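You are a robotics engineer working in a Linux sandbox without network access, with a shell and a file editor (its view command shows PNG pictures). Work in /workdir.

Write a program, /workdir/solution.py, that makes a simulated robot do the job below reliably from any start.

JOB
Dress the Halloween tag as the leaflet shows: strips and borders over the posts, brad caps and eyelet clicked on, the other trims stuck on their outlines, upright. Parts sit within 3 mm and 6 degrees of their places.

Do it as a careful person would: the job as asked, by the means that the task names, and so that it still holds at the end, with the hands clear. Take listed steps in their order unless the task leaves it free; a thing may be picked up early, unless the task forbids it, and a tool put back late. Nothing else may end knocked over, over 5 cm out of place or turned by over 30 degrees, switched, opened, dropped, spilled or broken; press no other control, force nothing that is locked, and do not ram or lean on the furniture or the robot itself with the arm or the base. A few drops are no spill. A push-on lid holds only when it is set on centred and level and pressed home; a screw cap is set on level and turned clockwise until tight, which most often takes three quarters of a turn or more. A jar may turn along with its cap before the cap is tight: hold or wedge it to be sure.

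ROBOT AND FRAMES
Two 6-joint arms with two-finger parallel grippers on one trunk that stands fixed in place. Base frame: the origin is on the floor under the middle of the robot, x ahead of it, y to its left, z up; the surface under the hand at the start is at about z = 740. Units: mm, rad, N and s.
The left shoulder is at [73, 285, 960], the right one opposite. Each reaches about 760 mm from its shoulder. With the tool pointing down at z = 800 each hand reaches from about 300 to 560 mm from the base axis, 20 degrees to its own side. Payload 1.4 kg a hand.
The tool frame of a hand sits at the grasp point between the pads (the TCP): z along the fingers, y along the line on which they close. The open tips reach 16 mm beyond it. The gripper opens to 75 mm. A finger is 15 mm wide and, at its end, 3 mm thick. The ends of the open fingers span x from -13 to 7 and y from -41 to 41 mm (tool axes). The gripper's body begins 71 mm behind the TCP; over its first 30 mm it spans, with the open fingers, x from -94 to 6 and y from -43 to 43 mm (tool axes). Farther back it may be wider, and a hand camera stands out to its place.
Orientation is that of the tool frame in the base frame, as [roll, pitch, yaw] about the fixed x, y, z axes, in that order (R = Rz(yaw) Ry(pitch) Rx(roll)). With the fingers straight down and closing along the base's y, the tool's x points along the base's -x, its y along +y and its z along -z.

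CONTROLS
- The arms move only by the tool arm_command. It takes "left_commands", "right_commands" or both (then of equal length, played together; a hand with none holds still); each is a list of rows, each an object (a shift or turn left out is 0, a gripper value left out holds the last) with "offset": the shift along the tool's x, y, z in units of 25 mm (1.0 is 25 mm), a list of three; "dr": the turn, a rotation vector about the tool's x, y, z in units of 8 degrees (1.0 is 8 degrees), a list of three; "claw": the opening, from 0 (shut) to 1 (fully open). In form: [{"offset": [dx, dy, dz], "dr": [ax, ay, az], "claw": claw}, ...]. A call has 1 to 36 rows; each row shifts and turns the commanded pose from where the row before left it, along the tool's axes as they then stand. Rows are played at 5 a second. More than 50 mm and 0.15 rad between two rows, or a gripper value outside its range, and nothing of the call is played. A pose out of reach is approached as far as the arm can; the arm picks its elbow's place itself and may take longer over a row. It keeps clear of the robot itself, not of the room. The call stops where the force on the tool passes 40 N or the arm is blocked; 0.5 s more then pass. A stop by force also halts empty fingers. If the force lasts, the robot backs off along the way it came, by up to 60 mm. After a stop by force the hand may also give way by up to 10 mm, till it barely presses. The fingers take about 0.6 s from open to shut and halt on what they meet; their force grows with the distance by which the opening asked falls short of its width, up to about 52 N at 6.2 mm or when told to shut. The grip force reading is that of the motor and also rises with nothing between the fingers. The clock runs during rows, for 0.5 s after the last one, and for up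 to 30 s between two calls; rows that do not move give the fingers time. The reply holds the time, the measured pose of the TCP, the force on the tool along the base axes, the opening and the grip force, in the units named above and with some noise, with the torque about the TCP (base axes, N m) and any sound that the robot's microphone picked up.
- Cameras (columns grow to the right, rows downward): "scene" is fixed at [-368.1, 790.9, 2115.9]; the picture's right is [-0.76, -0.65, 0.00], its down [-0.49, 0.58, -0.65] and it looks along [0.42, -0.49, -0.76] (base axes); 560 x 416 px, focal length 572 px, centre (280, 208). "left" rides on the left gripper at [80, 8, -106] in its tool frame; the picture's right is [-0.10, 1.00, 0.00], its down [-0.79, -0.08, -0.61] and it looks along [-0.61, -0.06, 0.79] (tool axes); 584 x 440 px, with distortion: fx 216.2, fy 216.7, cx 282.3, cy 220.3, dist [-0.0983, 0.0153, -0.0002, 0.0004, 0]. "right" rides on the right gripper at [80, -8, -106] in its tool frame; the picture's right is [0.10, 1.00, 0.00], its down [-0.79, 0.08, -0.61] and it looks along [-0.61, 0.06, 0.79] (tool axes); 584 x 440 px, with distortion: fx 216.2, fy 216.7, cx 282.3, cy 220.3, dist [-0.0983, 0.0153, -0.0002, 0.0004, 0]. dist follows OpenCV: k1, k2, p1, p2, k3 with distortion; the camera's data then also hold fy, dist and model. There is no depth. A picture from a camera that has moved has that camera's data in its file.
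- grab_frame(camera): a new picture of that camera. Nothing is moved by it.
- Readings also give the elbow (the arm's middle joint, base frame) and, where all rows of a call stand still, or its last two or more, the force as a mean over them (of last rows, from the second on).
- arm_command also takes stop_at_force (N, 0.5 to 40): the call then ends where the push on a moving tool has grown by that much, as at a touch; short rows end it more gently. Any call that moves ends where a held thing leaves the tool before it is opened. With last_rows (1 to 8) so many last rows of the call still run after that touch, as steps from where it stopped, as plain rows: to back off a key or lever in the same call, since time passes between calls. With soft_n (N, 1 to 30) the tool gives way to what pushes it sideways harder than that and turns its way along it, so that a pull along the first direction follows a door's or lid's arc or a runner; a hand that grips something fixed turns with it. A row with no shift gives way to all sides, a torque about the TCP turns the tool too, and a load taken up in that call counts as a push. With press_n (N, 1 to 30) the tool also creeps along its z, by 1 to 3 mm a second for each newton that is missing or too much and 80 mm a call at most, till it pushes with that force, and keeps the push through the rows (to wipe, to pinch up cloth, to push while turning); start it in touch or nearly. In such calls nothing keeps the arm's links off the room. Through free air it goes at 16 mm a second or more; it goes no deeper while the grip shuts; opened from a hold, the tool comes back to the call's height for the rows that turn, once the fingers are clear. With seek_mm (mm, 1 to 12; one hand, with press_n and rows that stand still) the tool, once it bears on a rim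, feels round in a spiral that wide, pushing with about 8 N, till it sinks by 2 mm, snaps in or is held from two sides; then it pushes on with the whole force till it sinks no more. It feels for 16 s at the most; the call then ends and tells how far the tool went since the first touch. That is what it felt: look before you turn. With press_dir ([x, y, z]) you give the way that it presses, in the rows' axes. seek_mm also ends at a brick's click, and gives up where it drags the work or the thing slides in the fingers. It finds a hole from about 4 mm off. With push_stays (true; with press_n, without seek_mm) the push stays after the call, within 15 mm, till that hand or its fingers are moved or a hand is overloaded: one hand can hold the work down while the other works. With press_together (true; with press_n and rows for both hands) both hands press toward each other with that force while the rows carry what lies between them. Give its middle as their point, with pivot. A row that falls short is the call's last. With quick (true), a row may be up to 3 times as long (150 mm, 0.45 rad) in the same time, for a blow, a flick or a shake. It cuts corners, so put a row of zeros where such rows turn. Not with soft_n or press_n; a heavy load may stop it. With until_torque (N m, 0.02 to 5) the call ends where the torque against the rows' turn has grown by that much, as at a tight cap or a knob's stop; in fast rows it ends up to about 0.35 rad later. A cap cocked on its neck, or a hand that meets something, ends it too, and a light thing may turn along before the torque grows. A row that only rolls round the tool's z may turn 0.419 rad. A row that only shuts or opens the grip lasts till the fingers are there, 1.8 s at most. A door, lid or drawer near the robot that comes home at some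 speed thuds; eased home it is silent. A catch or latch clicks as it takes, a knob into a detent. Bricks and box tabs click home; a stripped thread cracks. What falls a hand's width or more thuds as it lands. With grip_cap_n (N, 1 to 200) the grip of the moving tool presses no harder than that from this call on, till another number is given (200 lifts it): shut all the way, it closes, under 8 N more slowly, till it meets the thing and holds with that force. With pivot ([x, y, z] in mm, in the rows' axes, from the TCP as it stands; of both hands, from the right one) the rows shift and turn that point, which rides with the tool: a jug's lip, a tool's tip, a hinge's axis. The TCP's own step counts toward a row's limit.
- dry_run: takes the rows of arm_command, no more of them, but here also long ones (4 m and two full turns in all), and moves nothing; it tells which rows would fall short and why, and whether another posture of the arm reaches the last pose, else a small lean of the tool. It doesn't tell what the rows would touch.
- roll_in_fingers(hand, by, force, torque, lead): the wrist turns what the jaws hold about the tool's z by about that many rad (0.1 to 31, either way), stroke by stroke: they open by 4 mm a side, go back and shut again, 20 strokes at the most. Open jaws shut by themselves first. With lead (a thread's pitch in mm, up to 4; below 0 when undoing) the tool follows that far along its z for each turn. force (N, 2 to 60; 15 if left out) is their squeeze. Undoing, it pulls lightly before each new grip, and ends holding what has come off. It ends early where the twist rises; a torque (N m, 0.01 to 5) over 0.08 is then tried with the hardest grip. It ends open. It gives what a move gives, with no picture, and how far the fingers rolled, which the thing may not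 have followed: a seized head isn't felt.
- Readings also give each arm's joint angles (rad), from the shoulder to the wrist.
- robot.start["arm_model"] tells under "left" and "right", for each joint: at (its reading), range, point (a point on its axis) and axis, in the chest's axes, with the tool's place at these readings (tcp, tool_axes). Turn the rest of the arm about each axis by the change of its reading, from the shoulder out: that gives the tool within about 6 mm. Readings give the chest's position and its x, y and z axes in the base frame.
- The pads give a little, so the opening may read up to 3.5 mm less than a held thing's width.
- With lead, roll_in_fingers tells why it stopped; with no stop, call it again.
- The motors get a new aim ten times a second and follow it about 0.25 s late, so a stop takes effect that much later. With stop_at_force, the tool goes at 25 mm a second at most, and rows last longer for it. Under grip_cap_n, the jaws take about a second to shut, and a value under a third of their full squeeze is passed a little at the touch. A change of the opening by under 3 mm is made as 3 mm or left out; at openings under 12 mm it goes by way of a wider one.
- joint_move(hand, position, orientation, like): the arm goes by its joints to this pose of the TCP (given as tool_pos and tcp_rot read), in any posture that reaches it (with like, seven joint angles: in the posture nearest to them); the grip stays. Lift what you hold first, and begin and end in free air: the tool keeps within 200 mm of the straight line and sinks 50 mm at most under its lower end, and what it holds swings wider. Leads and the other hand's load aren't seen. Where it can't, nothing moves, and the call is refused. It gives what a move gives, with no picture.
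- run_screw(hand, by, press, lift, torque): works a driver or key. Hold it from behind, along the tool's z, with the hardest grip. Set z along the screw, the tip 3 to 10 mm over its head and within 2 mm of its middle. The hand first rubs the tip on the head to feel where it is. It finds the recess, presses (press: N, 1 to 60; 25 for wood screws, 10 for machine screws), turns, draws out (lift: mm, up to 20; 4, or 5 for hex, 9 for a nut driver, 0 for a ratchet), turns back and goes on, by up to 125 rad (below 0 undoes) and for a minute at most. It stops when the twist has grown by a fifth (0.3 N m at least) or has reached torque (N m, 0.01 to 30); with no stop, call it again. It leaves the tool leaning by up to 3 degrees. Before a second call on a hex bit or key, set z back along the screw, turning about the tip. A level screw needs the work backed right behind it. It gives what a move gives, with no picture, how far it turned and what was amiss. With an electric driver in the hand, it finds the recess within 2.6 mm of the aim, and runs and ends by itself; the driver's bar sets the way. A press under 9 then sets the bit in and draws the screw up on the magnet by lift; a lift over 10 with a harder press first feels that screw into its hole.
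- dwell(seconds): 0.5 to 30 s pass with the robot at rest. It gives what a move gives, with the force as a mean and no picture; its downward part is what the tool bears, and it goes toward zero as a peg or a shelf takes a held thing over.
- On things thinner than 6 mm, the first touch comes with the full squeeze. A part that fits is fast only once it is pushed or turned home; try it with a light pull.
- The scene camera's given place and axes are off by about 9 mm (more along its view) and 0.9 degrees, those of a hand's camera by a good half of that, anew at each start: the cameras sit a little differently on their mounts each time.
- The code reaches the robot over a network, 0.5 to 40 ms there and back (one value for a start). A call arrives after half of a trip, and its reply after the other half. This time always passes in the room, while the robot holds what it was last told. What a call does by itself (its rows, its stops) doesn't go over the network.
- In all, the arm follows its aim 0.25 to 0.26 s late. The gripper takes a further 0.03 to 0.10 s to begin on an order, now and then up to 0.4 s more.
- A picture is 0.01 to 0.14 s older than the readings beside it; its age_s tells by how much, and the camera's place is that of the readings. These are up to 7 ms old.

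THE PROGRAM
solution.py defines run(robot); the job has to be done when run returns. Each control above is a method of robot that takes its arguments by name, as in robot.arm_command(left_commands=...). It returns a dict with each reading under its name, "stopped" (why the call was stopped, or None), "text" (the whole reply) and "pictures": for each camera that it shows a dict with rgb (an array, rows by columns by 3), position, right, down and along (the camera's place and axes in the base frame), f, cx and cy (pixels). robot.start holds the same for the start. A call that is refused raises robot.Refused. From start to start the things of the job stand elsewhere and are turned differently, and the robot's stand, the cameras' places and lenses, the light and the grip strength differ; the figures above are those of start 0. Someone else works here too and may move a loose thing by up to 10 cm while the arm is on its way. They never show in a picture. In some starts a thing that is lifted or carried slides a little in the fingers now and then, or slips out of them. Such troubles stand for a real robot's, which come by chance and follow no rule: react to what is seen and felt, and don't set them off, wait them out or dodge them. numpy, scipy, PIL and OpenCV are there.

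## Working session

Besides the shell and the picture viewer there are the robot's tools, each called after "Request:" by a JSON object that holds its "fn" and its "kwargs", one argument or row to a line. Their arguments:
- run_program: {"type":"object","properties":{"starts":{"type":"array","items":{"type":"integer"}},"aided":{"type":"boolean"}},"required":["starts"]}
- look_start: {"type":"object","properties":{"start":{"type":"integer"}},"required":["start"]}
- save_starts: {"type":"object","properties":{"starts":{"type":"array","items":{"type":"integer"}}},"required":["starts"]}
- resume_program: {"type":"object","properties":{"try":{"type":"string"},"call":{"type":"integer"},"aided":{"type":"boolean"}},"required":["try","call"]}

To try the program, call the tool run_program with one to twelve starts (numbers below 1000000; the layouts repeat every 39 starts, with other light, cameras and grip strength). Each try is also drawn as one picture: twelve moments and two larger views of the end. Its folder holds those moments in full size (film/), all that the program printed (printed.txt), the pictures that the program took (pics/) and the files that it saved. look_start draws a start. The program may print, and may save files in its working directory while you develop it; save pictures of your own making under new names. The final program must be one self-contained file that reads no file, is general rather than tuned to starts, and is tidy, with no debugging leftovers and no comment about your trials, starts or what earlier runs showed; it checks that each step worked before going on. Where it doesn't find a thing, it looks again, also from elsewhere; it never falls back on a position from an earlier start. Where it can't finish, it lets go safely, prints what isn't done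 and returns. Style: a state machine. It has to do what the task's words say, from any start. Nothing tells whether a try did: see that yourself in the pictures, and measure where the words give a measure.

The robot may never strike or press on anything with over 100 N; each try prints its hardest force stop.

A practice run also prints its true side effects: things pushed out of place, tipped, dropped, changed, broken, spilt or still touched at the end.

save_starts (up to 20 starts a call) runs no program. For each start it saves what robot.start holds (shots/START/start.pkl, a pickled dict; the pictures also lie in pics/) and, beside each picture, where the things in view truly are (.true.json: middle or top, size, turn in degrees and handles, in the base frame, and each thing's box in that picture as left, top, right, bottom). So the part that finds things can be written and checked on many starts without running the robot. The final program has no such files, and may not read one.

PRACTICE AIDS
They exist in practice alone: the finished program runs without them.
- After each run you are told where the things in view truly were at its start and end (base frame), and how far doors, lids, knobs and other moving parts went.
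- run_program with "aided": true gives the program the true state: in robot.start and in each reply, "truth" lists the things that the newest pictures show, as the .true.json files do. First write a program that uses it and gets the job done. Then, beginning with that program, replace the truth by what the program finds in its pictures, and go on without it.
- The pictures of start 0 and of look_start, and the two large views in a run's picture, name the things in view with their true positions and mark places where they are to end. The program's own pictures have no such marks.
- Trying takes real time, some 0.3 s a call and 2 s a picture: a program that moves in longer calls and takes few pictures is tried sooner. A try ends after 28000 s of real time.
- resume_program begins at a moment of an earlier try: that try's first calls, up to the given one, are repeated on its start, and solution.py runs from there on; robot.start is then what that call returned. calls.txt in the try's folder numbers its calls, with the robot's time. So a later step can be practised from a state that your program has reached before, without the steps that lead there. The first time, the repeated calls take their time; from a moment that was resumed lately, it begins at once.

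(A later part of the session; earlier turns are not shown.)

```bash
cd /workdir; cat src/h_job.py dev/trace.py
```

```text
# ---------------------------------------------------------------- the job

class State(enum.Enum):
    WAKE = "find the tag and learn each arm's errors"
    CHOOSE = "take up the next place on the leaflet"
    SEARCH = "look for parts that are not known"
    APPROACH = "go over the part and find it anew"
    GRIP = "take it and see how it sits in the fingers"
    CARRY = "bring it over its place"
    SEAT = "lower it over its posts or into its hole"
    CLICK = "press it home"
    LAY = "lay it on its outline and press it on, or set it aside"
    RELEASE = "let go"
    CHECK = "see that it sits right"
    RECOVER = "get clear after a setback"
    INSPECT = "look over the whole tag"
    FINISH = "take the hands away and report"
    DONE = "nothing is left"


PARKS = {"left": (250, 480, 960), "right": (260, -370, 960)}        # in the base frame
# Poses for the left hand, mirrored for the right: place, yaw, tilt and roll in degrees.
TAG_SEEKING = (((340, 150, 920), -25, 10, 0), ((380, 200, 900), -60, 10, 0), ((340, 40, 920), 0, 10, 0))    # base frame
LESSONS = (((-70, 150, 140), -10, -5, 0), ((-100, 170, 80), -85, 5, 0), ((0, 30, 55), -60, 20, 0),
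           ((-20, 30, 55), 0, 15, 0), ((-40, 10, 55), -35, -10, 15))
LOOKOUTS = at_height([*itertools.product((-150, -10, 130), (-380, -240, -100, 70, 230)), (215, -290)], BOARD_Z)
HOPS = ((0, 0), (0, 0), (1.6, 0), (-1.6, 0), (0, 1.4), (0, -1.4), (3, 0), (-3, 0))      # along and across the camera's view
RAMP = np.array([0.3, 0.55, 0.8, 1, 1, 1, 0.6, 0.2, 0])
TRIES = 24              # approaches for one place


def mirror_pose(arm, place, yaw, tilt, roll):
    side = -arm.sign
    return frame(np.multiply(place, (1, side, 1)), tool_turn(side * yaw * DEG, tilt * DEG, side * roll * DEG))


def hover_over(tool, load=NO_POINTS):
    return raised(shifted(tool, EZ * HOVER), np.r_[FINGERTIP, BODY_SKIN, load], POST_HEIGHT + 7)


def heading_of(tool):
    return math.atan2(-tool[0, 1], tool[1, 1])


class Job:
    """The state machine: one method for each state, which gives the next."""

    def __init__(self, robot):
        self.robot, self.arms = robot, [Arm(robot, "left"), Arm(robot, "right")]
        self.bench, self.places = Bench(), leaflet()
        self.bench.items = [Item(kind, flat(x, y, STAND_Z)) for kind, x, y in STANDS]
        self.missing, self.lookouts, self.rounds, self.setbacks = [], [], 0, 0
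        self.arm, self.awake = self.arms[0], False
        self.place = self.item = self.plan = self.hold = self.goal = self.opening = None

    def run(self):
        state = State.WAKE
        while state is not State.DONE:
            try:
                state = getattr(self, state.name.lower())()
            except (Setback, self.robot.Refused) as why:
                print(f"Setback in {state.name.lower()}: {why}")
                self.setbacks += 1
                state = State.RECOVER if self.setbacks < 60 and state is not State.FINISH else State.FINISH

    # -- moving and looking

    def load(self):
        return carry(self.hold.pose, self.item.kind.corners) if self.hold else NO_POINTS

    def move(self, arm, pose, gap=None):
        """Take a hand over everything to a pose."""
        self.arm = arm
        relief = Relief(self.bench.bodies(but=self.hold and self.item), arm.base())
        goals = route(arm, relief, arm.pose, pose, max(arm.gap, gap or 0), self.load())
        if not goals or not arm.allows(goals):
            raise Setback(f"the {arm.side} hand has no way there")
        arm.follow(goals, gap, rest=1)
        if abs(arm.q - goals[-1]).max() > 0.03:
            arm.aim_known = False
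            arm.renew_aim()

    def park(self, arm):
        if not arm.parked:
            self.move(arm, arm.base() @ frame(PARKS[arm.side], tool_turn(-arm.sign * 25 * DEG, 10 * DEG)))
            arm.parked = True

    def travel(self, arm, pose, gap=None):
        """The other hand makes way, then this one goes."""
        self.park(self.arms[arm is self.arms[0]])
        self.move(arm, pose, gap)

    def look(self, learn=True, search=0):
        """A picture from the working hand, set right by the tag where that is in view."""
        view = self.arm.snap()
        if self.hold:
            self.item.pose = self.arm.pose @ self.hold.pose
        view.blockers += self.bench.blockers()
        view.anchored = self.arm.see_tag(view, search, learn) is not None
        return view

    def look_at(self, point, turn=0):
        arm, pose = viewpoint(self.arms, Relief(self.bench.bodies(), self.arm.base()), point, turn)
        if arm is None:
            return None
        self.travel(arm, pose, FULL_GAP)
        return self.look()

    def see_hold(self, mm, degrees, learn=True):
        """Look how the part sits in the fingers; the scatter is along the view, across it and in height."""
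        view = self.look(learn)
        tool = view.pose @ inv(self.arm.mount())
        self.item.pose = tool @ self.hold.pose
        fit = self.bench.fit(view, self.item, level_spread(self.item.pose, mm, degrees, heading_of(tool)), 4.0)
        if fit.sure:
            self.item.pose, self.hold = fit.pose, Hold(inv(tool) @ fit.pose, self.hold.width)
        return fit.sure

    def still_held(self):
        if abs(self.arm.gap - self.hold.width + 1) > 3:
            raise Setback(f"the {self.item.kind.name} is not between the fingers")

    def align(self, pose):
        """Bring the held part to a pose in the air, as closely as the arm can."""
        arm, kind = self.arm, self.item.kind
        arm.glide(pose @ inv(self.hold.pose))
        arm.steer(pose @ inv(self.hold.pose), carry(self.hold.pose, kind.anchors), 1.0, 1.2, 4)
        self.still_held()
        self.see_hold(0.3, 0.4)
        arm.steer(pose @ inv(self.hold.pose), carry(self.hold.pose, kind.anchors), 0.7, 1.0, 6)

    def new_round(self, near):
        """List the points to look at for parts, beginning with this one."""
        self.lookouts = [near, *sorted(LOOKOUTS, key=lambda point: norm(point - near))]
        self.rounds += 1

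    def lose(self, item):
        self.bench.items = [other for other in self.bench.items if other is not item]
        self.missing += [item] * (not item.kind.round)
        self.new_round(np.r_[item.middle[:2], BOARD_Z])

    def fault(self, view, place):
        """By how much a placed part is off, as a share of what is allowed; None if it cannot be seen."""
        item = place.item
        fit = self.bench.fit(view, item, level_spread(item.pose, (2, 2, 1.5 if place.fix is Fix.POSTS else 0.4), 2.5), 3.5)
        if not (fit.sure and view.anchored):
            return None
        item.pose = fit.pose
        turn = lean_of(fit.pose) if item.kind.round else norm(rotvec(inv(place.pose) @ fit.pose))
        high = (carry(fit.pose, item.kind.anchors) - carry(place.pose, item.kind.anchors))[:, 2].max()
        return max(norm(fit.pose[:3, 3] - place.pose[:3, 3]) / 3, turn / (6 * DEG), high / 3)

    # -- the states

    def wake(self):
        found = {}
        for arm in self.arms:
            picture = self.robot.start["pictures"][arm.side]
            arm.see_fingers(picture)
            view = View(picture)
            view.pose, view.blockers = arm.camera(), hand_blockers(arm.pose, arm.gap)
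            found[arm] = arm.see_tag(view, 200) is not None
        for arm in self.arms:
            for pose in TAG_SEEKING:
                if not found[arm]:
                    self.travel(arm, arm.base() @ mirror_pose(arm, *pose))
                    found[arm] = self.look(search=200).anchored
            if not found[arm]:
                print(f"The {arm.side} hand cannot find the tag.")
                return State.FINISH
            for count, lesson in enumerate(LESSONS):
                pose, home = mirror_pose(arm, *lesson), carry(arm.base(), (350, -220 * arm.sign, 880))
                poses = (shifted(pose, unit(home - pose[:3, 3]) * step) for step in range(0, 220, 18))
                relief = Relief(self.bench.bodies(), arm.base())
                for pose in poses:
                    if arm.joints_for(pose, 0.08) is not None and relief.room(pose, FULL_GAP, 5) > 5:
                        self.travel(arm, pose)
                        view = self.look(search=60 * (count < 2))
                        if view.anchored:
                            self.bench.notice(view)
                        break
        self.awake = True
        self.new_round(np.array([-90.0, -270.0, BOARD_Z]))
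        return State.CHOOSE

    def choose(self):
        todo = [place for place in self.places if place.item is None]
        if not todo or todo[0].tries >= TRIES:
            return State.FINISH if todo else State.INSPECT
        self.place = place = todo[0]
        kinds = [place.kind for place in todo]
        if self.lookouts and any(len(self.bench.loose(kind)) < kinds.count(kind) for kind in kinds):
            return State.SEARCH
        self.lookouts, items = [], sorted(self.bench.loose(place.kind), key=lambda item: norm(item.middle - place.pose[:3, 3]))
        for self.item in items:
            self.plan = Planner(self.arms, self.bench, self.item).plan(place)
            if self.plan:
                return State.APPROACH
        print(f"No {place.kind.name} is in {'reach' if items else 'sight'}; looking again.")
        place.tries += TRIES // 4
        for item in items:
            self.lose(item)
        if not items:
            self.new_round(place.pose[:3, 3])
        return State.CHOOSE

    def search(self):
        point = self.lookouts.pop(0)
        view = self.look_at(point, (0, 0, 60, -60)[self.rounds % 4])
        if view:
            for item in list(self.missing):
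                pose = self.bench.seek(view, item, point)
                if pose is not None:
                    item.pose = pose
                    self.missing.remove(item)
                    self.bench.items.append(item)
            self.bench.notice(view)
        return State.CHOOSE

    def approach(self):
        item, old = self.item, self.plan
        self.place.tries += 1
        self.travel(old.arm, hover_over(old.pick.tool), old.pick.gap)
        if not self.bench.confirm(self.look(), item) or item.kind is not self.place.kind:
            print(f"The {self.place.kind.name} is not where it was.")
            if item.kind is self.place.kind:
                item.failed.append(old.pick.tool)
                self.lose(item)
            return State.CHOOSE
        planner = Planner(self.arms, self.bench, item)
        self.plan = plan = planner.again(old, self.place)
        if plan is None or self.place.tries > TRIES:
            return State.CHOOSE
        change = inv(old.pick.tool) @ plan.pick.tool
        return State.GRIP if plan.arm is old.arm and norm(change[:3, 3]) < 14 and norm(rotvec(change)) < 17 * DEG else State.APPROACH

    def grip(self):
        arm, item, tool, hold = self.arm, self.item, self.plan.pick.tool, self.plan.hold
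        pads = np.array([(0, side * hold.width / 2, TIP) for side in (1, -1)])
        arm.glide(shifted(tool, EZ * 18), pitch=5, gap=self.plan.pick.gap)
        arm.steer(shifted(tool, EZ * 18), pads, 2.0, 6.0)
        arm.glide(tool)
        arm.steer(tool, pads, 1.2, 0.6)
        item.pose = tool @ hold.pose
        fit = self.bench.fit(self.look(learn=False), item, level_spread(item.pose, (2, 2, 0.4), 1.0), 3.0)
        if fit.sure:
            tool = shifted(tool, (fit.pose[:3, 3] - item.pose[:3, 3]) * (1, 1, 0))
            arm.steer(tool, pads, 1.8, 0.8)
        slip = (tool[:3, 3] - arm.pose[:3, 3]) @ tool[:3, :3] * (1, 0, 1)
        arm.grip(0, item.kind.squeeze)
        if abs(arm.gap - hold.width + 1) > 3:
            raise Setback(f"the fingers have not closed on the {item.kind.name}")
        self.hold = Hold(shifted(hold.pose, slip), hold.width)
        arm.glide(shifted(arm.pose, EZ * 8), pitch=2.5)
        arm.glide(hover_over(tool, self.load()), pitch=5)
        self.still_held()
        self.see_hold((1.5, 0.7, 0.7), (1.0, 2.5, 1.0))
        return State.CARRY

    def carry(self):
        arm, before = self.arm, self.hold
        planner = Planner(self.arms, self.bench, self.item)
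        put = planner.put(arm, self.hold, self.plan.place, -0.3)
        if put is None:
            raise Setback(f"the {self.item.kind.name} sits badly in the fingers")
        self.goal, self.opening = put.tool @ self.hold.pose, put.gap
        self.travel(arm, hover_over(put.tool, self.load()))
        self.still_held()
        self.see_hold(0.5, 0.7)
        change = inv(before.pose) @ self.hold.pose
        if norm(change[:3, 3]) > 2 or norm(rotvec(change)) > 3 * DEG:
            return State.CARRY
        return State.SEAT if self.plan.place.fix in (Fix.POSTS, Fix.CLICK) else State.LAY

    def seat(self):
        arm, kind = self.arm, self.item.kind
        top, arm.snapped = 0.0 if kind is EYELET else POST_HEIGHT, False
        for hop in HOPS:
            goal = shifted(self.goal, rot(EZ * heading_of(arm.pose)) @ (*hop, 0))
            self.align(shifted(goal, EZ * (top + 1.8 - carry(goal, kind.anchors)[:, 2].min())))
            arm.glide(goal @ inv(self.hold.pose), pitch=1.0, rest=1)
            for pressed in (False, True):
                if pressed:
                    arm.push(carry(self.hold.pose, kind.anchors.mean(0)), (3, 5, 5, 2))
                self.still_held()
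                self.see_hold(0.4, (0.7, 0.7 if kind.round else 3.0, 0.7), learn=False)
                if arm.snapped or carry(self.item.pose, kind.anchors)[:, 2].max() < top - (2.0 if pressed else 3.0):
                    return State.CLICK if self.plan.place.fix is Fix.CLICK else State.RELEASE
            arm.glide(shifted(arm.pose, EZ * 4))
        raise Setback(f"the {kind.name} does not go {Fix.POSTS.value if top else 'into its hole'}")

    def click(self):
        for force in (24, 28, 32) if self.item.kind is EYELET else (19, 23, 27):
            if not self.arm.snapped:
                self.arm.push(carry(self.hold.pose, self.item.kind.middle), RAMP * force)
        if not self.arm.snapped:
            raise Setback(f"the {self.item.kind.name} does not click")
        return State.RELEASE

    def lay(self):
        arm, kind = self.arm, self.item.kind
        if self.plan.place.fix is Fix.NONE:
            arm.glide(shifted(self.goal, EZ * 4) @ inv(self.hold.pose), pitch=4)
            arm.glide(shifted(self.goal, EZ * -0.7) @ inv(self.hold.pose), pitch=1.5, rest=1)
            return State.RELEASE
        for last in (False, False, True):
            self.align(shifted(self.goal, EZ * 2.2))
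            arm.glide(shifted(self.goal, -EZ) @ inv(self.hold.pose), pitch=1.0, rest=1)
            self.still_held()
            self.see_hold(0.3, 0.5, learn=False)
            if last or norm((self.item.pose - self.goal)[:2, 3]) < 1.5:
                break
        arm.push(carry(self.hold.pose, kind.middle), (2, 4, 6, 6, 3, 1))
        return State.RELEASE

    def release(self):
        arm, place = self.arm, self.plan.place
        self.still_held()
        arm.play([arm.q])
        self.hold = None
        self.item.pose = self.goal if place.fix is Fix.NONE else place.pose
        arm.grip(self.opening)
        arm.glide(shifted(arm.pose, EZ * 12), pitch=2.5)
        arm.glide(hover_over(arm.pose), pitch=6, rest=1)
        if place.fix is Fix.NONE:
            self.item.distance = math.inf
            self.bench.notice(self.look())
            if self.item not in self.bench.items:
                self.lose(self.item)
            return State.CHOOSE
        place.item, self.item.placed = self.item, True
        return State.CHOOSE if place.fix is Fix.CLICK else State.CHECK

    def check(self):
        place, item = self.place, self.item
        fault = self.fault(self.look(), place) if self.arm.pose[2, 2] < -0.88 else None
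        for turn in (0, 60):
            if fault is None or turn == 0 and fault > 0.55:
                view = self.look_at(place.pose[:3, 3], turn)
                fault = view and self.fault(view, place)
        if fault is None or fault > (0.75 if place.tries < 6 else 0.9):
            print(f"The {item.kind.name} is not right; taking it again.")
            place.item, item.placed = None, False
        return State.CHOOSE

    def recover(self):
        arm = self.arm
        if self.item and self.plan:
            self.item.failed.append(self.goal @ inv(self.hold.pose) if self.hold and self.goal is not None else self.plan.pick.tool)
        if self.hold and abs(arm.gap - self.hold.width + 1) > 3:
            self.item.pose, self.hold = arm.pose @ self.hold.pose, None
            self.lose(self.item)
        if not self.hold and self.plan and arm.gap < self.plan.pick.gap - 3:
            arm.grip(self.plan.pick.gap)
        arm.glide(hover_over(shifted(arm.pose, EZ * (8 - HOVER)), self.load()), pitch=4)
        arm.renew_aim()
        if not self.hold:
            return State.CHOOSE if self.awake else State.WAKE
        self.still_held()
        self.see_hold(2.0, 8.0)
        self.item.pose = arm.pose @ self.hold.pose
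        plan = Planner(self.arms, self.bench, self.item).aside(arm, self.hold, self.place)
        if plan is None:
            return State.FINISH
        self.plan = replace(plan, pick=self.plan.pick)
        return State.CARRY

    def inspect(self):
        faults = {}
        for point in ((-50, 0, 0), (30, 0, 0)):
            view = self.look_at(np.array(point, float))
            for place in self.places:
                fault = view and place.fix is Fix.GLUE and self.fault(view, place)
                faults.setdefault(place, []).extend([fault] if fault else [])
        for place, found in faults.items():
            if place.fix is Fix.GLUE and (not found or np.mean(found) > 0.9):
                print(f"The {place.kind.name} has moved; taking it again.")
                place.item.placed, place.item = False, None
        return State.FINISH if all(place.item for place in self.places) else State.CHOOSE

    def finish(self):
        for arm in self.arms:
            with contextlib.suppress(Setback, self.robot.Refused):
                if self.hold and arm is self.arm:
                    room = Relief(self.bench.bodies(but=self.item)).over(carry(arm.pose, np.r_[self.load(), FINGERTIP]))
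                    arm.glide(shifted(arm.pose, -EZ * room))
                    arm.grip(self.hold.width + 8)
                    self.hold = None
                    arm.glide(hover_over(arm.pose))
        for arm in self.arms:
            with contextlib.suppress(Setback, self.robot.Refused):
                self.park(arm)
        undone = [place for place in self.places if place.item is None]
        print("\n".join(f"Not done: the {place.kind.name} is not {place.fix.value}." for place in undone) or "The tag is dressed.")
        return State.DONE


def run(robot):
    Job(robot).run()


# ---- development wrapper
import os,re,sys,time,pickle,builtins,traceback
np.set_printoptions(precision=1,suppress=True,linewidth=220)
LOGF=open('trace.txt','w'); VIEWS=[]; SUM=[]; T0=time.time(); CTX={}
def log(*a): builtins.print(*a,file=LOGF,flush=True)
def print(*a): log('!!',*a); SUM.append(' '.join(map(str,a))[:150])
def ytr(T):
    y=T[:3,1]; roll=math.asin(y[2]); yaw=math.atan2(-y[0],y[1]); M=(spin(2,yaw)@spin(0,roll)).T@T[:3,:3]; return '%d/%d/%d'%(round(yaw/DEG),round(math.atan2(M[0,2],-M[2,2])/DEG),round(roll/DEG))
def six(T): return untwist(T)*(1,1,1,57.3,57.3,57.3)
class Robo:
    def __init__(s,r): s.r=r; s.start=r.start; s.Refused=r.Refused; s.n=0; s.t=0; s.truth=None
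    def __getattr__(s,name):
        def call(**k):
            if time.time()-T0>LIMIT: raise TimeoutError
            s.n+=1; t=time.time(); r=getattr(s.r,name)(**k)
            if r.get('truth') and name=='grab_frame': s.truth=r['truth']
            if name in('arm_command','joint_move'):
                dt=r['t']-s.t; s.t=r['t']; h=[l for l in r['text'].splitlines() if l.startswith('heard')]
                if h or r['stopped']: log('   call',s.n,h,r['stopped'])
                if time.time()-t>25*dt+20: log('   SLOW call',s.n,'%.0f s for %.1f'%(time.time()-t,dt))
            if name=='dry_run' and 'every row is in reach' not in r['text']: log('   dry',r['text'][:300])
            return r
        return call
def wrap(cls,name,after):
    f=getattr(cls,name)
    def g(s,*a,**k):
        r=f(s,*a,**k); after(s,r,*a,**k); return r
    setattr(cls,name,g)
def truth_of(job,item):
    if not job.robot.truth or 'org' not in CTX: return ''
    T=[(norm(np.array(t['centre'])-CTX['org']-item.middle),t) for t in job.robot.truth if t['name'].split()[-1]==item.kind.name.split()[-1]]
    if not T: return ''
    t=min(T,key=first)[1]; mid=EZ*(11 if item.kind is EYELET else item.kind.height/2)
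    return 'TRUE-est %s yaw %d tilt %d'%(np.array(t['centre'])-CTX['org']-carry(item.pose,mid),t['yaw'],t['tilt'])
def after_look(job,view,*a,**k):
    VIEWS.append(dict(n=job.robot.n,side=job.arm.side,state=CTX['state'],pose=view.pose.copy(),focal=view.focal,centre=view.centre,dist=view.dist,mount=job.arm.mount(),gap=job.arm.gap,tool=job.arm.pose,anchored=view.anchored,
        items=[(i.kind.name,i.pose.copy(),i.placed) for i in job.bench.items],held=job.hold and job.item.kind.name,fits=[]))
    log('   look #%d %s tag=%s tool %s %s'%(job.robot.n,job.arm.side[0],CTX.get('tag'),job.arm.pose[:3,3],ytr(job.arm.pose)))
wrap(Job,'look',after_look)
_st=Arm.see_tag
def see_tag(s,view,*a,**k):
    before=view.pose@inv(s.mount()); f=_st(s,view,*a,**k); d=carry(view.pose@inv(s.mount()),(0,0,TIP))-carry(before,(0,0,TIP))
    CTX['tag']=f and '%.2f/%d d%s'%(f.score,f.count,d); return f
Arm.see_tag=see_tag
def after_fit(b,f,view,item,cov,slack,guess=None):
    if VIEWS: VIEWS[-1]['fits'].append((item.kind.name,f.pose.copy(),f.score,f.count))
    if guess is None: log('     fit %s %.2f/%.2f/%d moved %s -> %s lean %.1f yaw %.1f'%(item.kind.name,f.score,f.weakest,f.count,f.pose[:3,3]-item.pose[:3,3],f.pose[:3,3],lean_of(f.pose)/DEG,yaw_of(f.pose)/DEG))
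wrap(Bench,'fit',after_fit)
wrap(Bench,'confirm',lambda b,r,view,item:log('     confirm',r,item.kind.name,item.pose[:3,3],'lean %.0f yaw %.0f'%(lean_of(item.pose)/DEG,(math.atan2(item.pose[1,2],item.pose[0,2]) if item.kind.round else yaw_of(item.pose))/DEG),truth_of(CTX['job'],item)))
wrap(Job,'see_hold',lambda j,r,*a,**k:log('     hold',r,six(j.hold.pose)[:3],'anchors',carry(j.item.pose,j.item.kind.anchors)[:2].ravel(),'gap',j.arm.gap,truth_of(j,j.item)))
wrap(Job,'fault',lambda j,r,view,place:log('     fault',place.kind.name,r and round(r,2),truth_of(j,place.item)))
_steer=Arm.steer
def steer(s,pose,points=FINGERTIP,*a):
    n=s.robot.n; m=s.miss(pose,points); _steer(s,pose,points,*a); log('     steer %d: %s -> %s'%(s.robot.n-n,np.array(m),np.array(s.miss(pose,points))))
Arm.steer=steer
def state_wrap(name):
    f=getattr(Job,name)
    def g(j):
        CTX['state']=name; CTX['job']=j; x=''
        if name=='approach': p=j.plan; x='%s %s at %s %s gap %.0f cost %.1f to %s %s'%(j.item.kind.name,p.arm.side,p.pick.tool[:3,3],ytr(p.pick.tool),p.pick.gap,p.cost,p.place.fix.name,p.place.pose[:3,3])
        if name in('seat','lay'): x='goal %s %s open %.0f'%(j.goal[:3,3],ytr(j.goal@inv(j.hold.pose)),j.opening)
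        if name=='choose': x=' '.join('%s(%d,%d,%d)'%(i.kind.name[:3],*i.pose[:2,3],lean_of(i.pose)/DEG) for i in j.bench.items if i.kind.round and not i.placed); x=x*(x!=CTX.get('x')); CTX['x']=x or CTX.get('x')
        log('[%d t%.0f r%.0f c%.0f] %s %s'%(j.robot.n,j.robot.t,time.time()-T0,time.process_time(),name.upper(),x)); return f(j)
    setattr(Job,name,g)
for st in State:
    if st is not State.DONE: state_wrap(st.name.lower())
LIMIT=2700
def run(robot):
    m=re.search(r'start(\d+)',os.getcwd()); sys.path.insert(0,'/workdir/tools')
    if m:
        from lay import ORG
        CTX['org']=ORG[int(m.group(1))%39]
    job=Job(Robo(robot))
    try: job.run()
    except Exception: log(traceback.format_exc()); SUM.append(traceback.format_exc()[-600:])
    finally:
        pickle.dump(VIEWS,open('views.pkl','wb'))
        builtins.print('\n'.join(SUM[:14])); builtins.print('calls %d sim %.0f real %.0f cpu %.0f'%(job.robot.n,job.robot.t,time.time()-T0,time.process_time()),'tries',[p.tries for p in job.places])
```

```bash
cd /workdir; cat src/*.py dev/trace.py > solution.py; python -c "import solution" ; rm -f trace.txt; cat tools/lay.py | head -30; ls runs | tail -5
```

```text
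import json,pickle,numpy as np
LAY={}; ORG={}
for s in range(39):
    th={}
    for cam in('scene','left','right'):
        for t in json.load(open(f'/workdir/shots/{s}/pics/000_{cam}.true.json'))['things']: th[(t['name'],tuple(t['centre']))]=t
    LAY[s]=list(th.values())
    c=[t for t in LAY[s] if 'cat' in t['name']][0]['centre']; ORG[s]=np.array([c[0]+40,c[1]-230,753.])
if __name__=='__main__':
  for s,T in LAY.items():
    o=ORG[s]
    f=lambda t:'%d,%d,%d'%tuple(np.array(t['centre'])-o)+(' t%d'%t['tilt'] if t['tilt']>3 and 'eyelet' not in t['name'] else '')+(' y%d t%d'%(t['yaw'],t['tilt']) if 'eyelet' in t['name'] else '')
    print(s,o[:2].astype(int),'R:',' | '.join(f(t) for t in T if 'rosette' in t['name']),' C:',' | '.join(f(t) for t in T if 'cap' in t['name']),' E:',' | '.join(f(t) for t in T if 'eyelet' in t['name']))
027_start31
027_start4
027_start7
028_start4
029_start4
```

Request:
{"fn": "run_program", "kwargs": {
  "starts": [0],
  "aided": true
}}

```text
start 0: the program ran to its end; ended at 887 s after 713 calls; force stops 0; side effects: none; picture: runs/030_start0/film.png
truly, at the start (base frame, mm): glitter strip middle [390.0, 90.0, 757.0], turned -90.0 degrees; glitter strip middle [390.0, -120.0, 757.0], turned -90.0 degrees; pumpkin border middle [490.0, 215.0, 757.0], turned -90.0 degrees; bone border middle [425.0, 215.0, 757.0], turned -90.0 degrees; cat picture middle [350.0, 215.0, 759.0], turned -90.0 degrees; poison label middle [485.0, -205.0, 760.0], turned -90.0 degrees; venom label middle [485.0, -285.0, 760.0], turned -90.0 degrees; paper rosette middle [383.0, -196.0, 755.0], turned -39.0 degrees; paper rosette middle [352.0, -312.0, 755.0], turned -60.0 degrees; paper rosette middle [395.0, -284.0, 755.0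], turned -72.0 degrees; chipboard bat middle [266.0, 215.0, 760.0], turned -90.0 degrees; brad cap middle [284.0, -222.0, 754.0], turned 178.0 degrees; brad cap middle [287.0, -164.0, 754.0], turned 36.0 degrees; brad cap middle [333.0, -174.0, 754.0], turned 35.0 degrees; brad cap middle [313.0, -414.0, 746.0], turned 134.0 degrees; tufted eyelet middle [256.0, -314.0, 757.0], turned -168.0 degrees
truly, at the end (base frame, mm): glitter strip middle [379.0, 36.0, 754.0], turned -90.0 degrees; glitter strip middle [378.0, -64.0, 754.0], turned -90.0 degrees; pumpkin border middle [490.0, 215.0, 757.0], turned -90.0 degrees; bone border middle [425.0, 215.0, 757.0], turned -90.0 degrees; cat picture middle [350.0, 215.0, 759.0], turned -90.0 degrees; poison label middle [485.0, -205.0, 760.0], turned -90.0 degrees; venom label middle [485.0, -285.0, 760.0], turned -90.0 degrees; paper rosette middle [383.0, -196.0, 755.0], turned -39.0 degrees; paper rosette middle [352.0, -312.0, 755.0], turned -60.0 degrees; paper rosette middle [395.0, -284.0, 755.0], turned -72.0 degrees; chipboard bat middle [266.0, 215.0, 760.0], turned -90.0 degrees; brad cap middle [284.0, -222.0, 754.0], turned 178.0 degrees; brad cap middle [287.0, -164.0, 754.0], turned 36.0 degrees; brad cap middle [333.0, -174.0, 754.0], turned 35.0 degrees; brad cap middle [320.0, -500.0, 746.0], turned 122.0 degrees; tufted eyelet middle [257.0, -316.0, 757.0], turned -85.0 degrees
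The strip is not right; taking it again.
The strip is not right; taking it again.
Setback in grip: the fingers have not closed on the strip
Setback in grip: the fingers have not closed on the strip
The strip is not right; taking it again.
Setback in grip: the fingers have not closed on the strip
The strip is not right; taking it again.
The strip is not right; taking it again.
The strip is not right; taking it again.
Setback in grip: the fingers have not closed on the strip
Setback in grip: stopped in row 5 (left hand): the held thing left the tool; the commanded pose is now the measured one
Setback in seat: the strip does not go over its posts
The strip is not right; taking it again.
The strip is not right; taking it again.
calls 713 sim 887 real 1383 cpu 61 tries [9, 28, 0, 0, 0, 0, 0, 0, 0, 0, 0, 0, 0, 0, 0, 0]
```

```bash
cd /workdir; head -150 runs/030_start0/trace.txt
```

```text
[0 t0 r0 c0] WAKE 
   look #5 l tag=0.91/411 d[ 0.1 -1.9  1.2] tool [-70.7 149.2 140.9] -10/-5/0
   look #8 l tag=0.83/299 d[-0.7  0.5  0.8] tool [-100.4  170.9   80.9] -85/5/0
   look #11 l tag=0.91/614 d[ 0.7  1.5 -0.3] tool [ 0.7 33.9 52.6] -60/19/0
   look #14 l tag=0.91/578 d[-0.3  0.6 -0.5] tool [-21.2  31.5  52.9] 0/14/0
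   look #17 l tag=0.92/524 d[-0.1 -0.6 -1.3] tool [-40.5  10.   53.3] -34/-10/15
   look #22 r tag=0.92/414 d[ 4.1 -1.1 -0.6] tool [ -67.4 -151.2  138.3] 10/-5/0
   look #25 r tag=0.84/318 d[-3.1 -0.8  0.6] tool [-101.7 -170.    81.5] 85/5/0
   look #28 r tag=0.91/613 d[-2.   0.4  0. ] tool [ -2.7 -30.7  52.9] 60/19/0
   look #31 r tag=0.93/595 d[ 0.1  0.4 -0.2] tool [-20.3 -29.9  53.7] 0/15/0
   look #34 r tag=0.93/546 d[ 0.3  0.7 -0.7] tool [-39.3  -8.8  55.5] 35/-10/-15
[34 t44 r55 c4] CHOOSE eye(-123,-297,91) pur(-37,-297,0) gre(5,-269,0) ora(-7,-180,0)
[34 t44 r55 c4] SEARCH 
   look #37 r tag=0.83/549 d[ 0.7  0.1 -0.1] tool [-122.8 -281.    56.2] 5/-10/0
[37 t49 r60 c5] CHOOSE gre(5,-269,0) ora(-7,-180,0) bra(-103,-148,0) bra(-77,-400,0)
[37 t49 r60 c5] SEARCH 
   look #40 r tag=0.81/132 d[ 0.5 -0.1 -0.1] tool [-179.5 -257.6   55.4] 16/-10/0
[40 t51 r63 c5] CHOOSE gre(5,-269,0) ora(-7,-180,0) bra(-103,-148,0) bra(-77,-400,0) bra(-105,-207,0)
[40 t51 r63 c5] SEARCH 
   look #43 r tag=0.87/547 d[0.1 1.3 0.2] tool [ -44.9 -252.3   54.3] 10/-10/0
[43 t54 r67 c5] CHOOSE ora(-7,-180,0) bra(-77,-400,0) eye(-124,-297,91) bra(-57,-159,0) pur(-37,-298,0)
[43 t54 r67 c5] SEARCH 
   look #46 r tag=None tool [-185.6 -371.7   55.9] -27/-10/0
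[46 t58 r71 c6] CHOOSE ora(-7,-180,0) bra(-77,-400,0) eye(-124,-297,91) bra(-57,-159,0) pur(-37,-298,0) bra(-105,-207,0) bra(-102,-149,0)
[46 t58 r71 c6] SEARCH 
   look #49 r tag=None tool [ -47.8 -379.1   54.3] -16/-10/0
[49 t61 r75 c6] CHOOSE ora(-7,-180,0) bra(-57,-159,0) bra(-102,-149,0) gre(5,-267,0)
[49 t61 r75 c6] SEARCH 
   look #52 r tag=None tool [-166.5 -131.9   53. ] 47/-10/0
[52 t65 r79 c6] CHOOSE ora(-7,-180,0) bra(-57,-159,0) bra(-102,-149,0) gre(5,-267,0) eye(-123,-298,91) bra(-106,-208,0) pur(-38,-298,0)
[52 t65 r79 c6] SEARCH 
   look #55 r tag=0.91/268 d[ 0.1  1.3 -0.1] tool [ -34.1 -124.7   54.6] 31/-10/0
[55 t68 r83 c7] CHOOSE eye(-123,-298,91)
[55 t68 r83 c7] SEARCH 
   look #58 r tag=0.93/240 d[-1.3  1.1 -0.6] tool [  80.2 -254.9   44.6] 6/5/0
[58 t71 r86 c7] CHOOSE eye(-123,-298,91) ora(-6,-181,0) gre(5,-268,0)
[58 t71 r86 c7] SEARCH 
   look #61 r tag=None tool [  77.4 -379.9   44.9] -12/5/0
[61 t73 r89 c7] CHOOSE eye(-123,-298,91) ora(-6,-181,0)
[61 t73 r89 c7] SEARCH 
   look #64 r tag=0.92/495 d[-0.  -0.6  0.4] tool [  87.5 -127.9   46. ] 22/5/0
[64 t76 r92 c7] CHOOSE 
[64 t76 r92 c7] SEARCH 
   look #67 r tag=None tool [ 151.8 -298.5   43.9] 0/20/0
[67 t79 r95 c7] CHOOSE 
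[67 t79 r95 c7] SEARCH 
   look #70 r tag=0.92/576 d[0.6 0.3 0.2] tool [-155.5   35.8   54.7] 64/-10/0
[70 t84 r99 c7] CHOOSE 
[70 t84 r99 c7] SEARCH 
   look #75 l tag=0.92/291 d[ 0.6 -0.5 -0.3] tool [-37.2  98.4  54.6] -39/-10/0
[75 t94 r107 c7] CHOOSE 
[75 t94 r107 c7] SEARCH 
   look #78 l tag=0.91/483 d[-1.7 -0.8 -0.1] tool [ 83.6 100.1  45.6] -29/5/0
[78 t96 r110 c7] CHOOSE 
[78 t96 r110 c7] SEARCH 
   look #81 l tag=None tool [-179.7  250.9   55.9] -28/-10/0
[81 t100 r114 c8] CHOOSE 
[81 t100 r114 c8] SEARCH 
   look #84 l tag=0.87/418 d[ 0.   0.1 -0.5] tool [-46.1 245.4  54.5] -16/-10/0
[84 t103 r117 c8] CHOOSE 
[84 t103 r117 c8] SEARCH 
   look #87 l tag=0.94/256 d[-0.6 -0.6 -0.2] tool [ 78.4 244.8  43.7] -11/5/0
[87 t106 r121 c8] CHOOSE 
[87 t106 r121 c8] APPROACH strip right at [   0.  -105.    17.1] 0/0/0 gap 28 cost 2.8 to POSTS [-12. -50.   0.]
   look #92 r tag=0.92/583 d[ 0.4 -1.   0.1] tool [  -0.7 -104.6   38.6] 0/0/0
     confirm True strip [   0.  -104.9    3.4] lean 0 yaw -0 TRUE-est [-0.  -0.1 -0.9] yaw -90 tilt 0
[92 t114 r130 c9] GRIP 
     steer 0: [1.1 1.1] -> [1.1 1.1]
     steer 1: [1.5 0. ] -> [0.6 0.3]
   look #96 r tag=0.91/535 d[-0.8  0.7 -0.2] tool [  -0.1 -105.1   17.3] 0/0/0
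     fit strip 0.48/0.43/60 moved [ 0.1 -0.1  0.3] -> [   0.1 -105.1    3.7] lean 0.6 yaw -0.1
     steer 0: [0.2 0.2] -> [0.2 0.2]
   look #100 r tag=0.92/610 d[-0.9  1.3 -0.4] tool [  -1.5 -104.1   36.9] 0/0/0
     fit strip 0.69/0.66/66 moved [ 0.  -0.   0.9] -> [  -1.4 -104.    23.8] lean 0.9 yaw 0.4
     hold True [-0.2 -0.  13. ] anchors [  86.6 -103.4   22.6  -89.4 -104.7   25. ] gap 13.2 TRUE-est [ 0.4  0.  -0.3] yaw -90 tilt 0
[100 t124 r144 c9] CARRY 
   look #103 r tag=0.89/434 d[ 0.1 -0.4  0.3] tool [-11.8 -50.6  35.7] 0/0/0
     fit strip 0.51/0.46/49 moved [0.1 0.  0.3] -> [-11.5 -50.6  23. ] lean 0.4 yaw 0.1
     hold True [-0.3  0.  12.7] anchors [ 76.5 -50.5  22.3 -99.5 -50.8  23.7] gap 13.2 TRUE-est [-0.5 -0.4 -1.5] yaw -90 tilt 0
[103 t126 r148 c9] SEAT goal [-12.  -50.    2.1] 0/1/0 open 21
     steer 0: [0.4 0.7] -> [0.4 0.7]
   look #105 r tag=0.88/421 d[ 0.4 -0.8  0.2] tool [-11.7 -50.8  27.1] 0/1/0
     fit strip 0.48/0.42/46 moved [-0.  -0.   0.1] -> [-11.2 -50.8  14.4] lean 0.0 yaw 0.0
     hold True [-0.3  0.  12.7] anchors [ 76.8 -50.8  14.4 -99.2 -50.9  14.4] gap 13.2 TRUE-est [ 0.2 -0.2 -0.9] yaw -90 tilt 1
     steer 2: [1.2 1.1] -> [0.6 0.5]
   look #109 r tag=0.87/405 d[ 0.  -0.2  0.1] tool [-12.  -49.5  16.5] 0/1/0
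     fit strip 0.61/0.60/68 moved [-0.1  0.8  0.1] -> [-11.6 -49.    4.1] lean 0.5 yaw 0.6
     hold True [-0.2  0.8 12.5] anchors [ 76.4 -48.    3.4 -99.6 -50.    4.8] gap 13.2 TRUE-est [-0.4 -1.  -1.6] yaw -90 tilt 1
[109 t133 r161 c9] RELEASE 
[113 t138 r168 c9] CHECK 
   look #114 r tag=0.90/478 d[ 0.1 -0.5 -0.4] tool [-13.1 -50.3  45.5] 0/0/0
     fit strip 0.72/0.68/111 moved [0.1 0.8 2.1] -> [-11.9 -49.2   2.1] lean 1.2 yaw 0.4
     fault strip 1.31 TRUE-est [-0.1 -0.8 -2.6] yaw -90 tilt 0
   look #117 r tag=0.93/355 d[0.4 0.6 0.3] tool [-32.8 -76.9  59.8] 37/-10/0
     fit strip 0.75/0.74/116 moved [-0.5 -2.1 -0.4] -> [-12.4 -51.3   1.8] lean 3.8 yaw 0.1
     fault strip 1.03 TRUE-est [ 0.4  1.2 -2.3] yaw -90 tilt 0
!! The strip is not right; taking it again.
[117 t141 r172 c9] CHOOSE eye(-123,-298,91) bra(-57,-158,0) gre(4,-269,0)
[117 t141 r172 c9] APPROACH strip right at [-11.6 -50.3  17.6] 0/-1/-4 gap 28 cost 3.5 to POSTS [-12. -50.   0.]
   look #120 r tag=0.91/468 d[-1.   0.6  0.1] tool [-12.9 -49.1  39.6] 1/-1/-4
     confirm True strip [-11.8 -50.9   2.1] lean 4 yaw -1 TRUE-est [-0.3  0.8 -2.6] yaw -90 tilt 0
[120 t145 r177 c10] GRIP 
     steer 0: [0.8 0.1] -> [0.8 0.1]
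     steer 1: [0.6 1.3] -> [0.9 0.6]
   look #124 r tag=0.86/421 d[ 0.4 -0.9 -0.2] tool [ -9.7 -50.3  17.4] -1/7/1
     fit strip 0.77/0.76/104 moved [-0.1 -0.  -0.3] -> [-11.8 -50.9   1.8] lean 3.6 yaw -0.7
     steer 1: [1.2 0.9] -> [0.7 0.3]
   look #129 r tag=0.90/449 d[-0.1  0.2 -0.4] tool [-11.9 -51.1  35.1] -1/7/0
     fit strip 0.63/0.51/69 moved [ 0.6 -0.3  0.2] -> [-13.3 -51.4  20.5] lean 3.1 yaw -0.2
     hold True [ 3.1 -0.4 14.4] anchors [  74.7  -51.7   18.7 -101.3  -51.1   22.3] gap 13.2 TRUE-est [ 0.3  0.3 -1. ] yaw -90 tilt 1
[129 t156 r194 c10] CARRY 
   look #132 r tag=0.91/431 d[-0.1  0.9  0.4] tool [-10.2 -48.4  39. ] -1/8/3
     fit strip 0.54/0.47/59 moved [-0.1  0.2  0.5] -> [-11.2 -47.7  24.9] lean 1.4 yaw 0.1
     hold True [ 3.1 -0.1 13.9] anchors [ 76.7 -47.6  26.9 -99.2 -47.8  22.8] gap 13.2 TRUE-est [ 0.3 -0.3 -1.4] yaw -90 tilt 4
[132 t160 r200 c10] SEAT goal [-12. -50.   2.] -1/7/3 open 21
     steer 0: [0.9 1. ] -> [0.9 1. ]
   look #134 r tag=0.88/430 d[-0.1  0.2 -0.1] tool [-11.4 -50.7  27. ] -1/7/3
     fit strip 0.59/0.48/65 moved [-0.   0.4 -0.3] -> [-12.8 -49.8  12.5] lean 0.9 yaw 0.2
     hold True [ 3.2  0.3 14.2] anchors [  75.2  -49.4   11.2 -100.7  -50.1   13.8] gap 13.2 TRUE-est [-0.3 -0.2 -1. ] yaw -90 tilt 3
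     steer 2: [0.9 2.1] -> [0.3 0.9]
   look #138 r tag=0.87/414 d[ 0.1 -0.1 -0.1] tool [-10.9 -50.7  18.3] -1/8/3
     fit strip 0.69/0.69/76 moved [ 0.   0.5 -0.2] -> [-12.  -49.3   3.5] lean 0.4 yaw 0.4
     hold True [ 3.2  0.7 14.5] anchors [  76.   -48.8    3.6 -100.   -49.9    3.4] gap 13.2 TRUE-est [-0.  -0.7 -1. ] yaw -90 tilt 3
[138 t167 r214 c10] RELEASE 
[142 t172 r221 c10] CHECK 
   look #143 r tag=0.92/506 d[-0.3  0.1 -0.3] tool [-12.3 -51.9  47.1] -1/7/3
     fit strip 0.60/0.58/83 moved [-0.  -0.6  0.9] -> [-12.  -50.6   0.9] lean 1.2 yaw -0.5
     fault strip 0.65 TRUE-est [ 0.   0.6 -1.4] yaw -90 tilt 0
   look #146 r tag=0.92/369 d[ 1.1 -0.1 -0.1] tool [-32.9 -78.3  60.5] 37/-10/0
     fit strip 0.74/0.73/115 moved [-1.4 -0.5 -0.4] -> [-13.5 -51.1   0.5] lean 7.3 yaw -0.3
     fault strip 1.22 TRUE-est [ 1.5  1.  -0.9] yaw -90 tilt 0
!! The strip is not right; taking it again.
[146 t175 r226 c10] CHOOSE eye(-123,-298,91) gre(4,-269,0) bra(-103,-149,0) ora(-7,-180,0)
[146 t175 r226 c11] APPROACH strip right at [ 11.9 -51.1  15.8] 0/1/0 gap 28 cost 6.1 to POSTS [-12. -50.   0.]
   look #149 r tag=0.90/469 d[-0.5  0.3  0.2] tool [ 10.3 -49.6  40. ] 0/0/0
     confirm True strip [-14.2 -50.6   3. ] lean 1 yaw -1 TRUE-est [ 2.2  0.6 -3.5] yaw -90 tilt 0
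[149 t179 r231 c11] APPROACH strip right at [-14.3 -50.6  17.1] -1/1/0 gap 28 cost 1.5 to POSTS [-12. -50.   0.]
   look #152 r tag=0.90/458 d[ 0.2 -0.9 -0.4] tool [-15.1 -50.3  39.7] -1/0/0
     confirm True strip [-12.  -50.9   2.8] lean 1 yaw -1 TRUE-est [-0.   0.9 -3.3] yaw -90 tilt 0
[152 t181 r234 c11] GRIP 
     steer 0: [1.7 0.6] -> [1.7 0.6]
     steer 1: [1.1 1.1] -> [0.8 0.3]
   look #156 r tag=0.89/426 d[-0.8  0.8 -0.1] tool [-11.9 -50.8  17.6] -1/-1/0
     fit strip 0.61/0.59/81 moved [ 0.2  0.1 -0.2] -> [-11.8 -50.8   2.7] lean 1.2 yaw -0.7
     steer 0: [0.4 0.8] -> [0.4 0.8]
!! Setback in grip: the fingers have not closed on the strip
[157 t188 r242 c11] RECOVER 
[159 t191 r244 c11] CHOOSE eye(-123,-298,91) gre(4,-269,0) ora(-7,-180,0)
[159 t191 r245 c12] APPROACH strip right at [-12.5 -50.9  18.6] -1/21/0 gap 28 cost 4.7 to POSTS [-12. -50.   0.]
   look #162 r tag=0.88/491 d[ 0.6  0.5 -0.1] tool [-13.3 -49.9  42.1] -1/20/0
```

View /workdir/runs/030_start0/film.png

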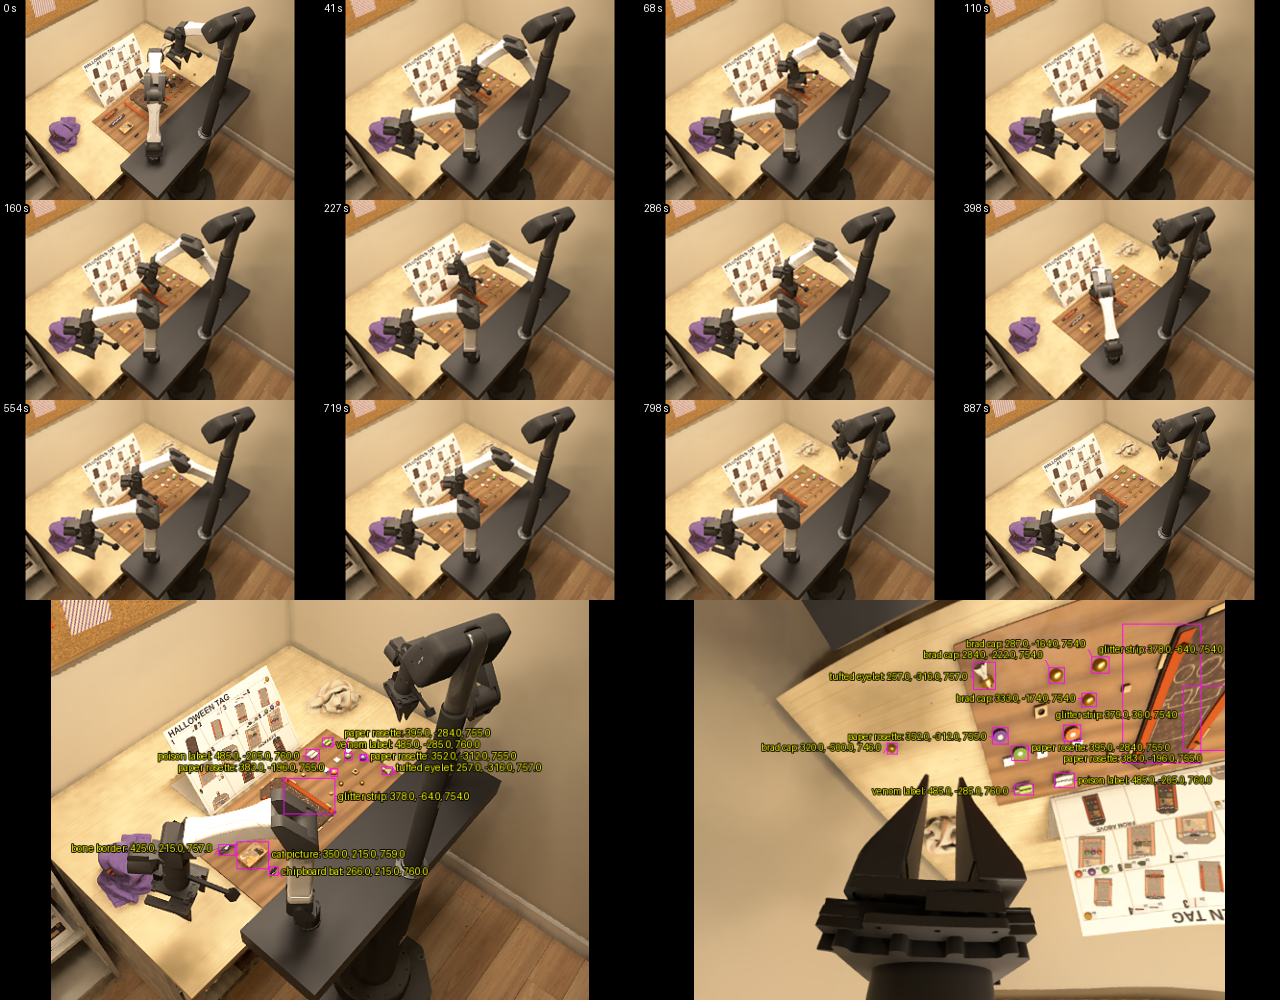

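```bash
cd /workdir; cat tools/lib.py; ls runs/030_start0/pics | head -20; ls runs/030_start0/pics | wc -l; head -20 runs/030_start0/calls.txt | cut -c1-200
```

```text
import sys,glob,pickle,time
sys.path.insert(0,'/workdir/tools')
src=''.join(open(f).read() for f in sorted(glob.glob('/workdir/src/*.py')))
open('/workdir/tmp/_lib.py','w').write(src)
exec(compile(src,'/workdir/tmp/_lib.py','exec'))
np.set_printoptions(precision=2,suppress=True,linewidth=200)
def save(f,im): cv2.imwrite(f,np.clip(im,0,255).astype(np.uint8)[...,::-1] if im.ndim==3 else np.clip(im,0,255).astype(np.uint8))
def draw(view,items,s=3,crop=None,reach=1.5):
    im=cv2.resize(np.clip(view.rgb,0,255).astype(np.uint8),None,fx=s,fy=s,interpolation=cv2.INTER_CUBIC); allp=[]
    for shape,pose in items:
        rows=view.probes(shape,pose)
        if not len(rows): continue
        off,_,con,us=view.measure(rows,pose,reach); px=view.project(carry(pose,rows[:,:3])); allp.append(px)
        for p,o,c,u in zip(px,off,con,us):
            col=(0,255,0) if abs(o)<.8 and c>shape.contrast*.7 else (255,0,0) if u else (0,128,255)
            cv2.circle(im,tuple(int(round(v)) for v in ((p+.5)*s-.5)*4),4,col,-1,cv2.LINE_AA,2)
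    if crop is not None:
        if len(crop)==2:
            c=np.concatenate(allp).mean(0) if allp else (292,150); x0=int(np.clip(c[0]-crop[0]/2,0,584-crop[0])); y0=int(np.clip(c[1]-crop[1]/2,0,440-crop[1])); crop=(x0,y0,x0+crop[0],y0+crop[1])
        im=im[crop[1]*s:crop[3]*s,crop[0]*s:crop[2]*s].copy()
    return im
def sheet(f,ims,cols):
    h=max(i.shape[0] for i in ims); w=max(i.shape[1] for i in ims); rows=-(-len(ims)//cols); M=np.zeros((rows*h,cols*w,3),np.uint8)
    for k,i in enumerate(ims): M[k//cols*h:k//cols*h+i.shape[0],k%cols*w:k%cols*w+i.shape[1]]=np.clip(i,0,255)
    save(f,M)
def label(im,t):
    im=np.ascontiguousarray(im); cv2.putText(im,str(t),(3,13),0,.45,(0,0,0),3); cv2.putText(im,str(t),(3,13),0,.45,(0,255,255),1); return im
def given(d):
    U,_,V=np.linalg.svd(np.array([d['right'],d['down'],d['along']]).T); return frame(d['position'],U@V)
def mkview(d):
    v=View(dict(rgb=d['rgb'],f=d['focal'][0],fy=d['focal'][1],cx=d['centre'][0]+.5,cy=d['centre'][1]+.5,dist=d['dist'])); v.pose=d['pose'].copy(); return v
gam=lambda im,g=.6:255*(np.clip(im,0,255)/255.)**g
big=lambda im,s:cv2.resize(np.asarray(im,np.float32),None,fx=s,fy=s,interpolation=cv2.INTER_CUBIC)
def planeview(v,origin,a,b,ra,rb,s,step=10,g=.6,marks=True):
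    """columns along a (range ra), rows along b (range rb, increasing upward)"""
    A=np.arange(ra[0],ra[1],1/s); B=np.arange(rb[1],rb[0],-1/s)
    P=np.asarray(origin,float)+A[None,:,None]*np.asarray(a,float)+B[:,None,None]*np.asarray(b,float)
    m=np.ascontiguousarray(gam(v.sample(v.project(P)),g).astype(np.uint8))
    if marks: gridon(m,ra,rb,s,step)
    return m
def gridon(m,ra,rb,s,step=10):
    for x in range(-(-ra[0]//step)*step,ra[1],step):
        c=int(round((x-ra[0])*s)); cv2.putText(m,str(x),(c-8,10),0,.35,(0,255,255),1)
        for y in range(-(-rb[0]//step)*step,rb[1],step):
            r=int(round((rb[1]-y)*s)); cv2.drawMarker(m,(c,r),(0,255,255),0,3); cv2.putText(m,str(y),(1,r+4),0,.35,(0,255,255),1)
    return m
000_left.json
000_left.png
000_right.json
000_right.png
000_scene.json
000_scene.png
006_left.json
006_left.png
009_left.json
009_left.png
013_left.json
013_left.png
016_left.json
016_left.png
020_left.json
020_left.png
026_right.json
026_right.png
030_right.json
030_right.png
342
1 0.6 s dry_run
2 3.1 s arm_command
3 3.2 s dry_run
4 5.7 s arm_command
5 5.8 s grab_frame
6 6.0 s dry_run
7 10.3 s arm_command
8 10.4 s grab_frame
9 10.7 s dry_run
10 13.2 s arm_command
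11 13.2 s grab_frame
12 13.6 s dry_run
13 17.4 s arm_command
14 17.4 s grab_frame
15 17.7 s dry_run
16 21.0 s arm_command
17 21.1 s grab_frame
18 21.5 s dry_run
19 26.4 s arm_command
20 26.5 s dry_run
```

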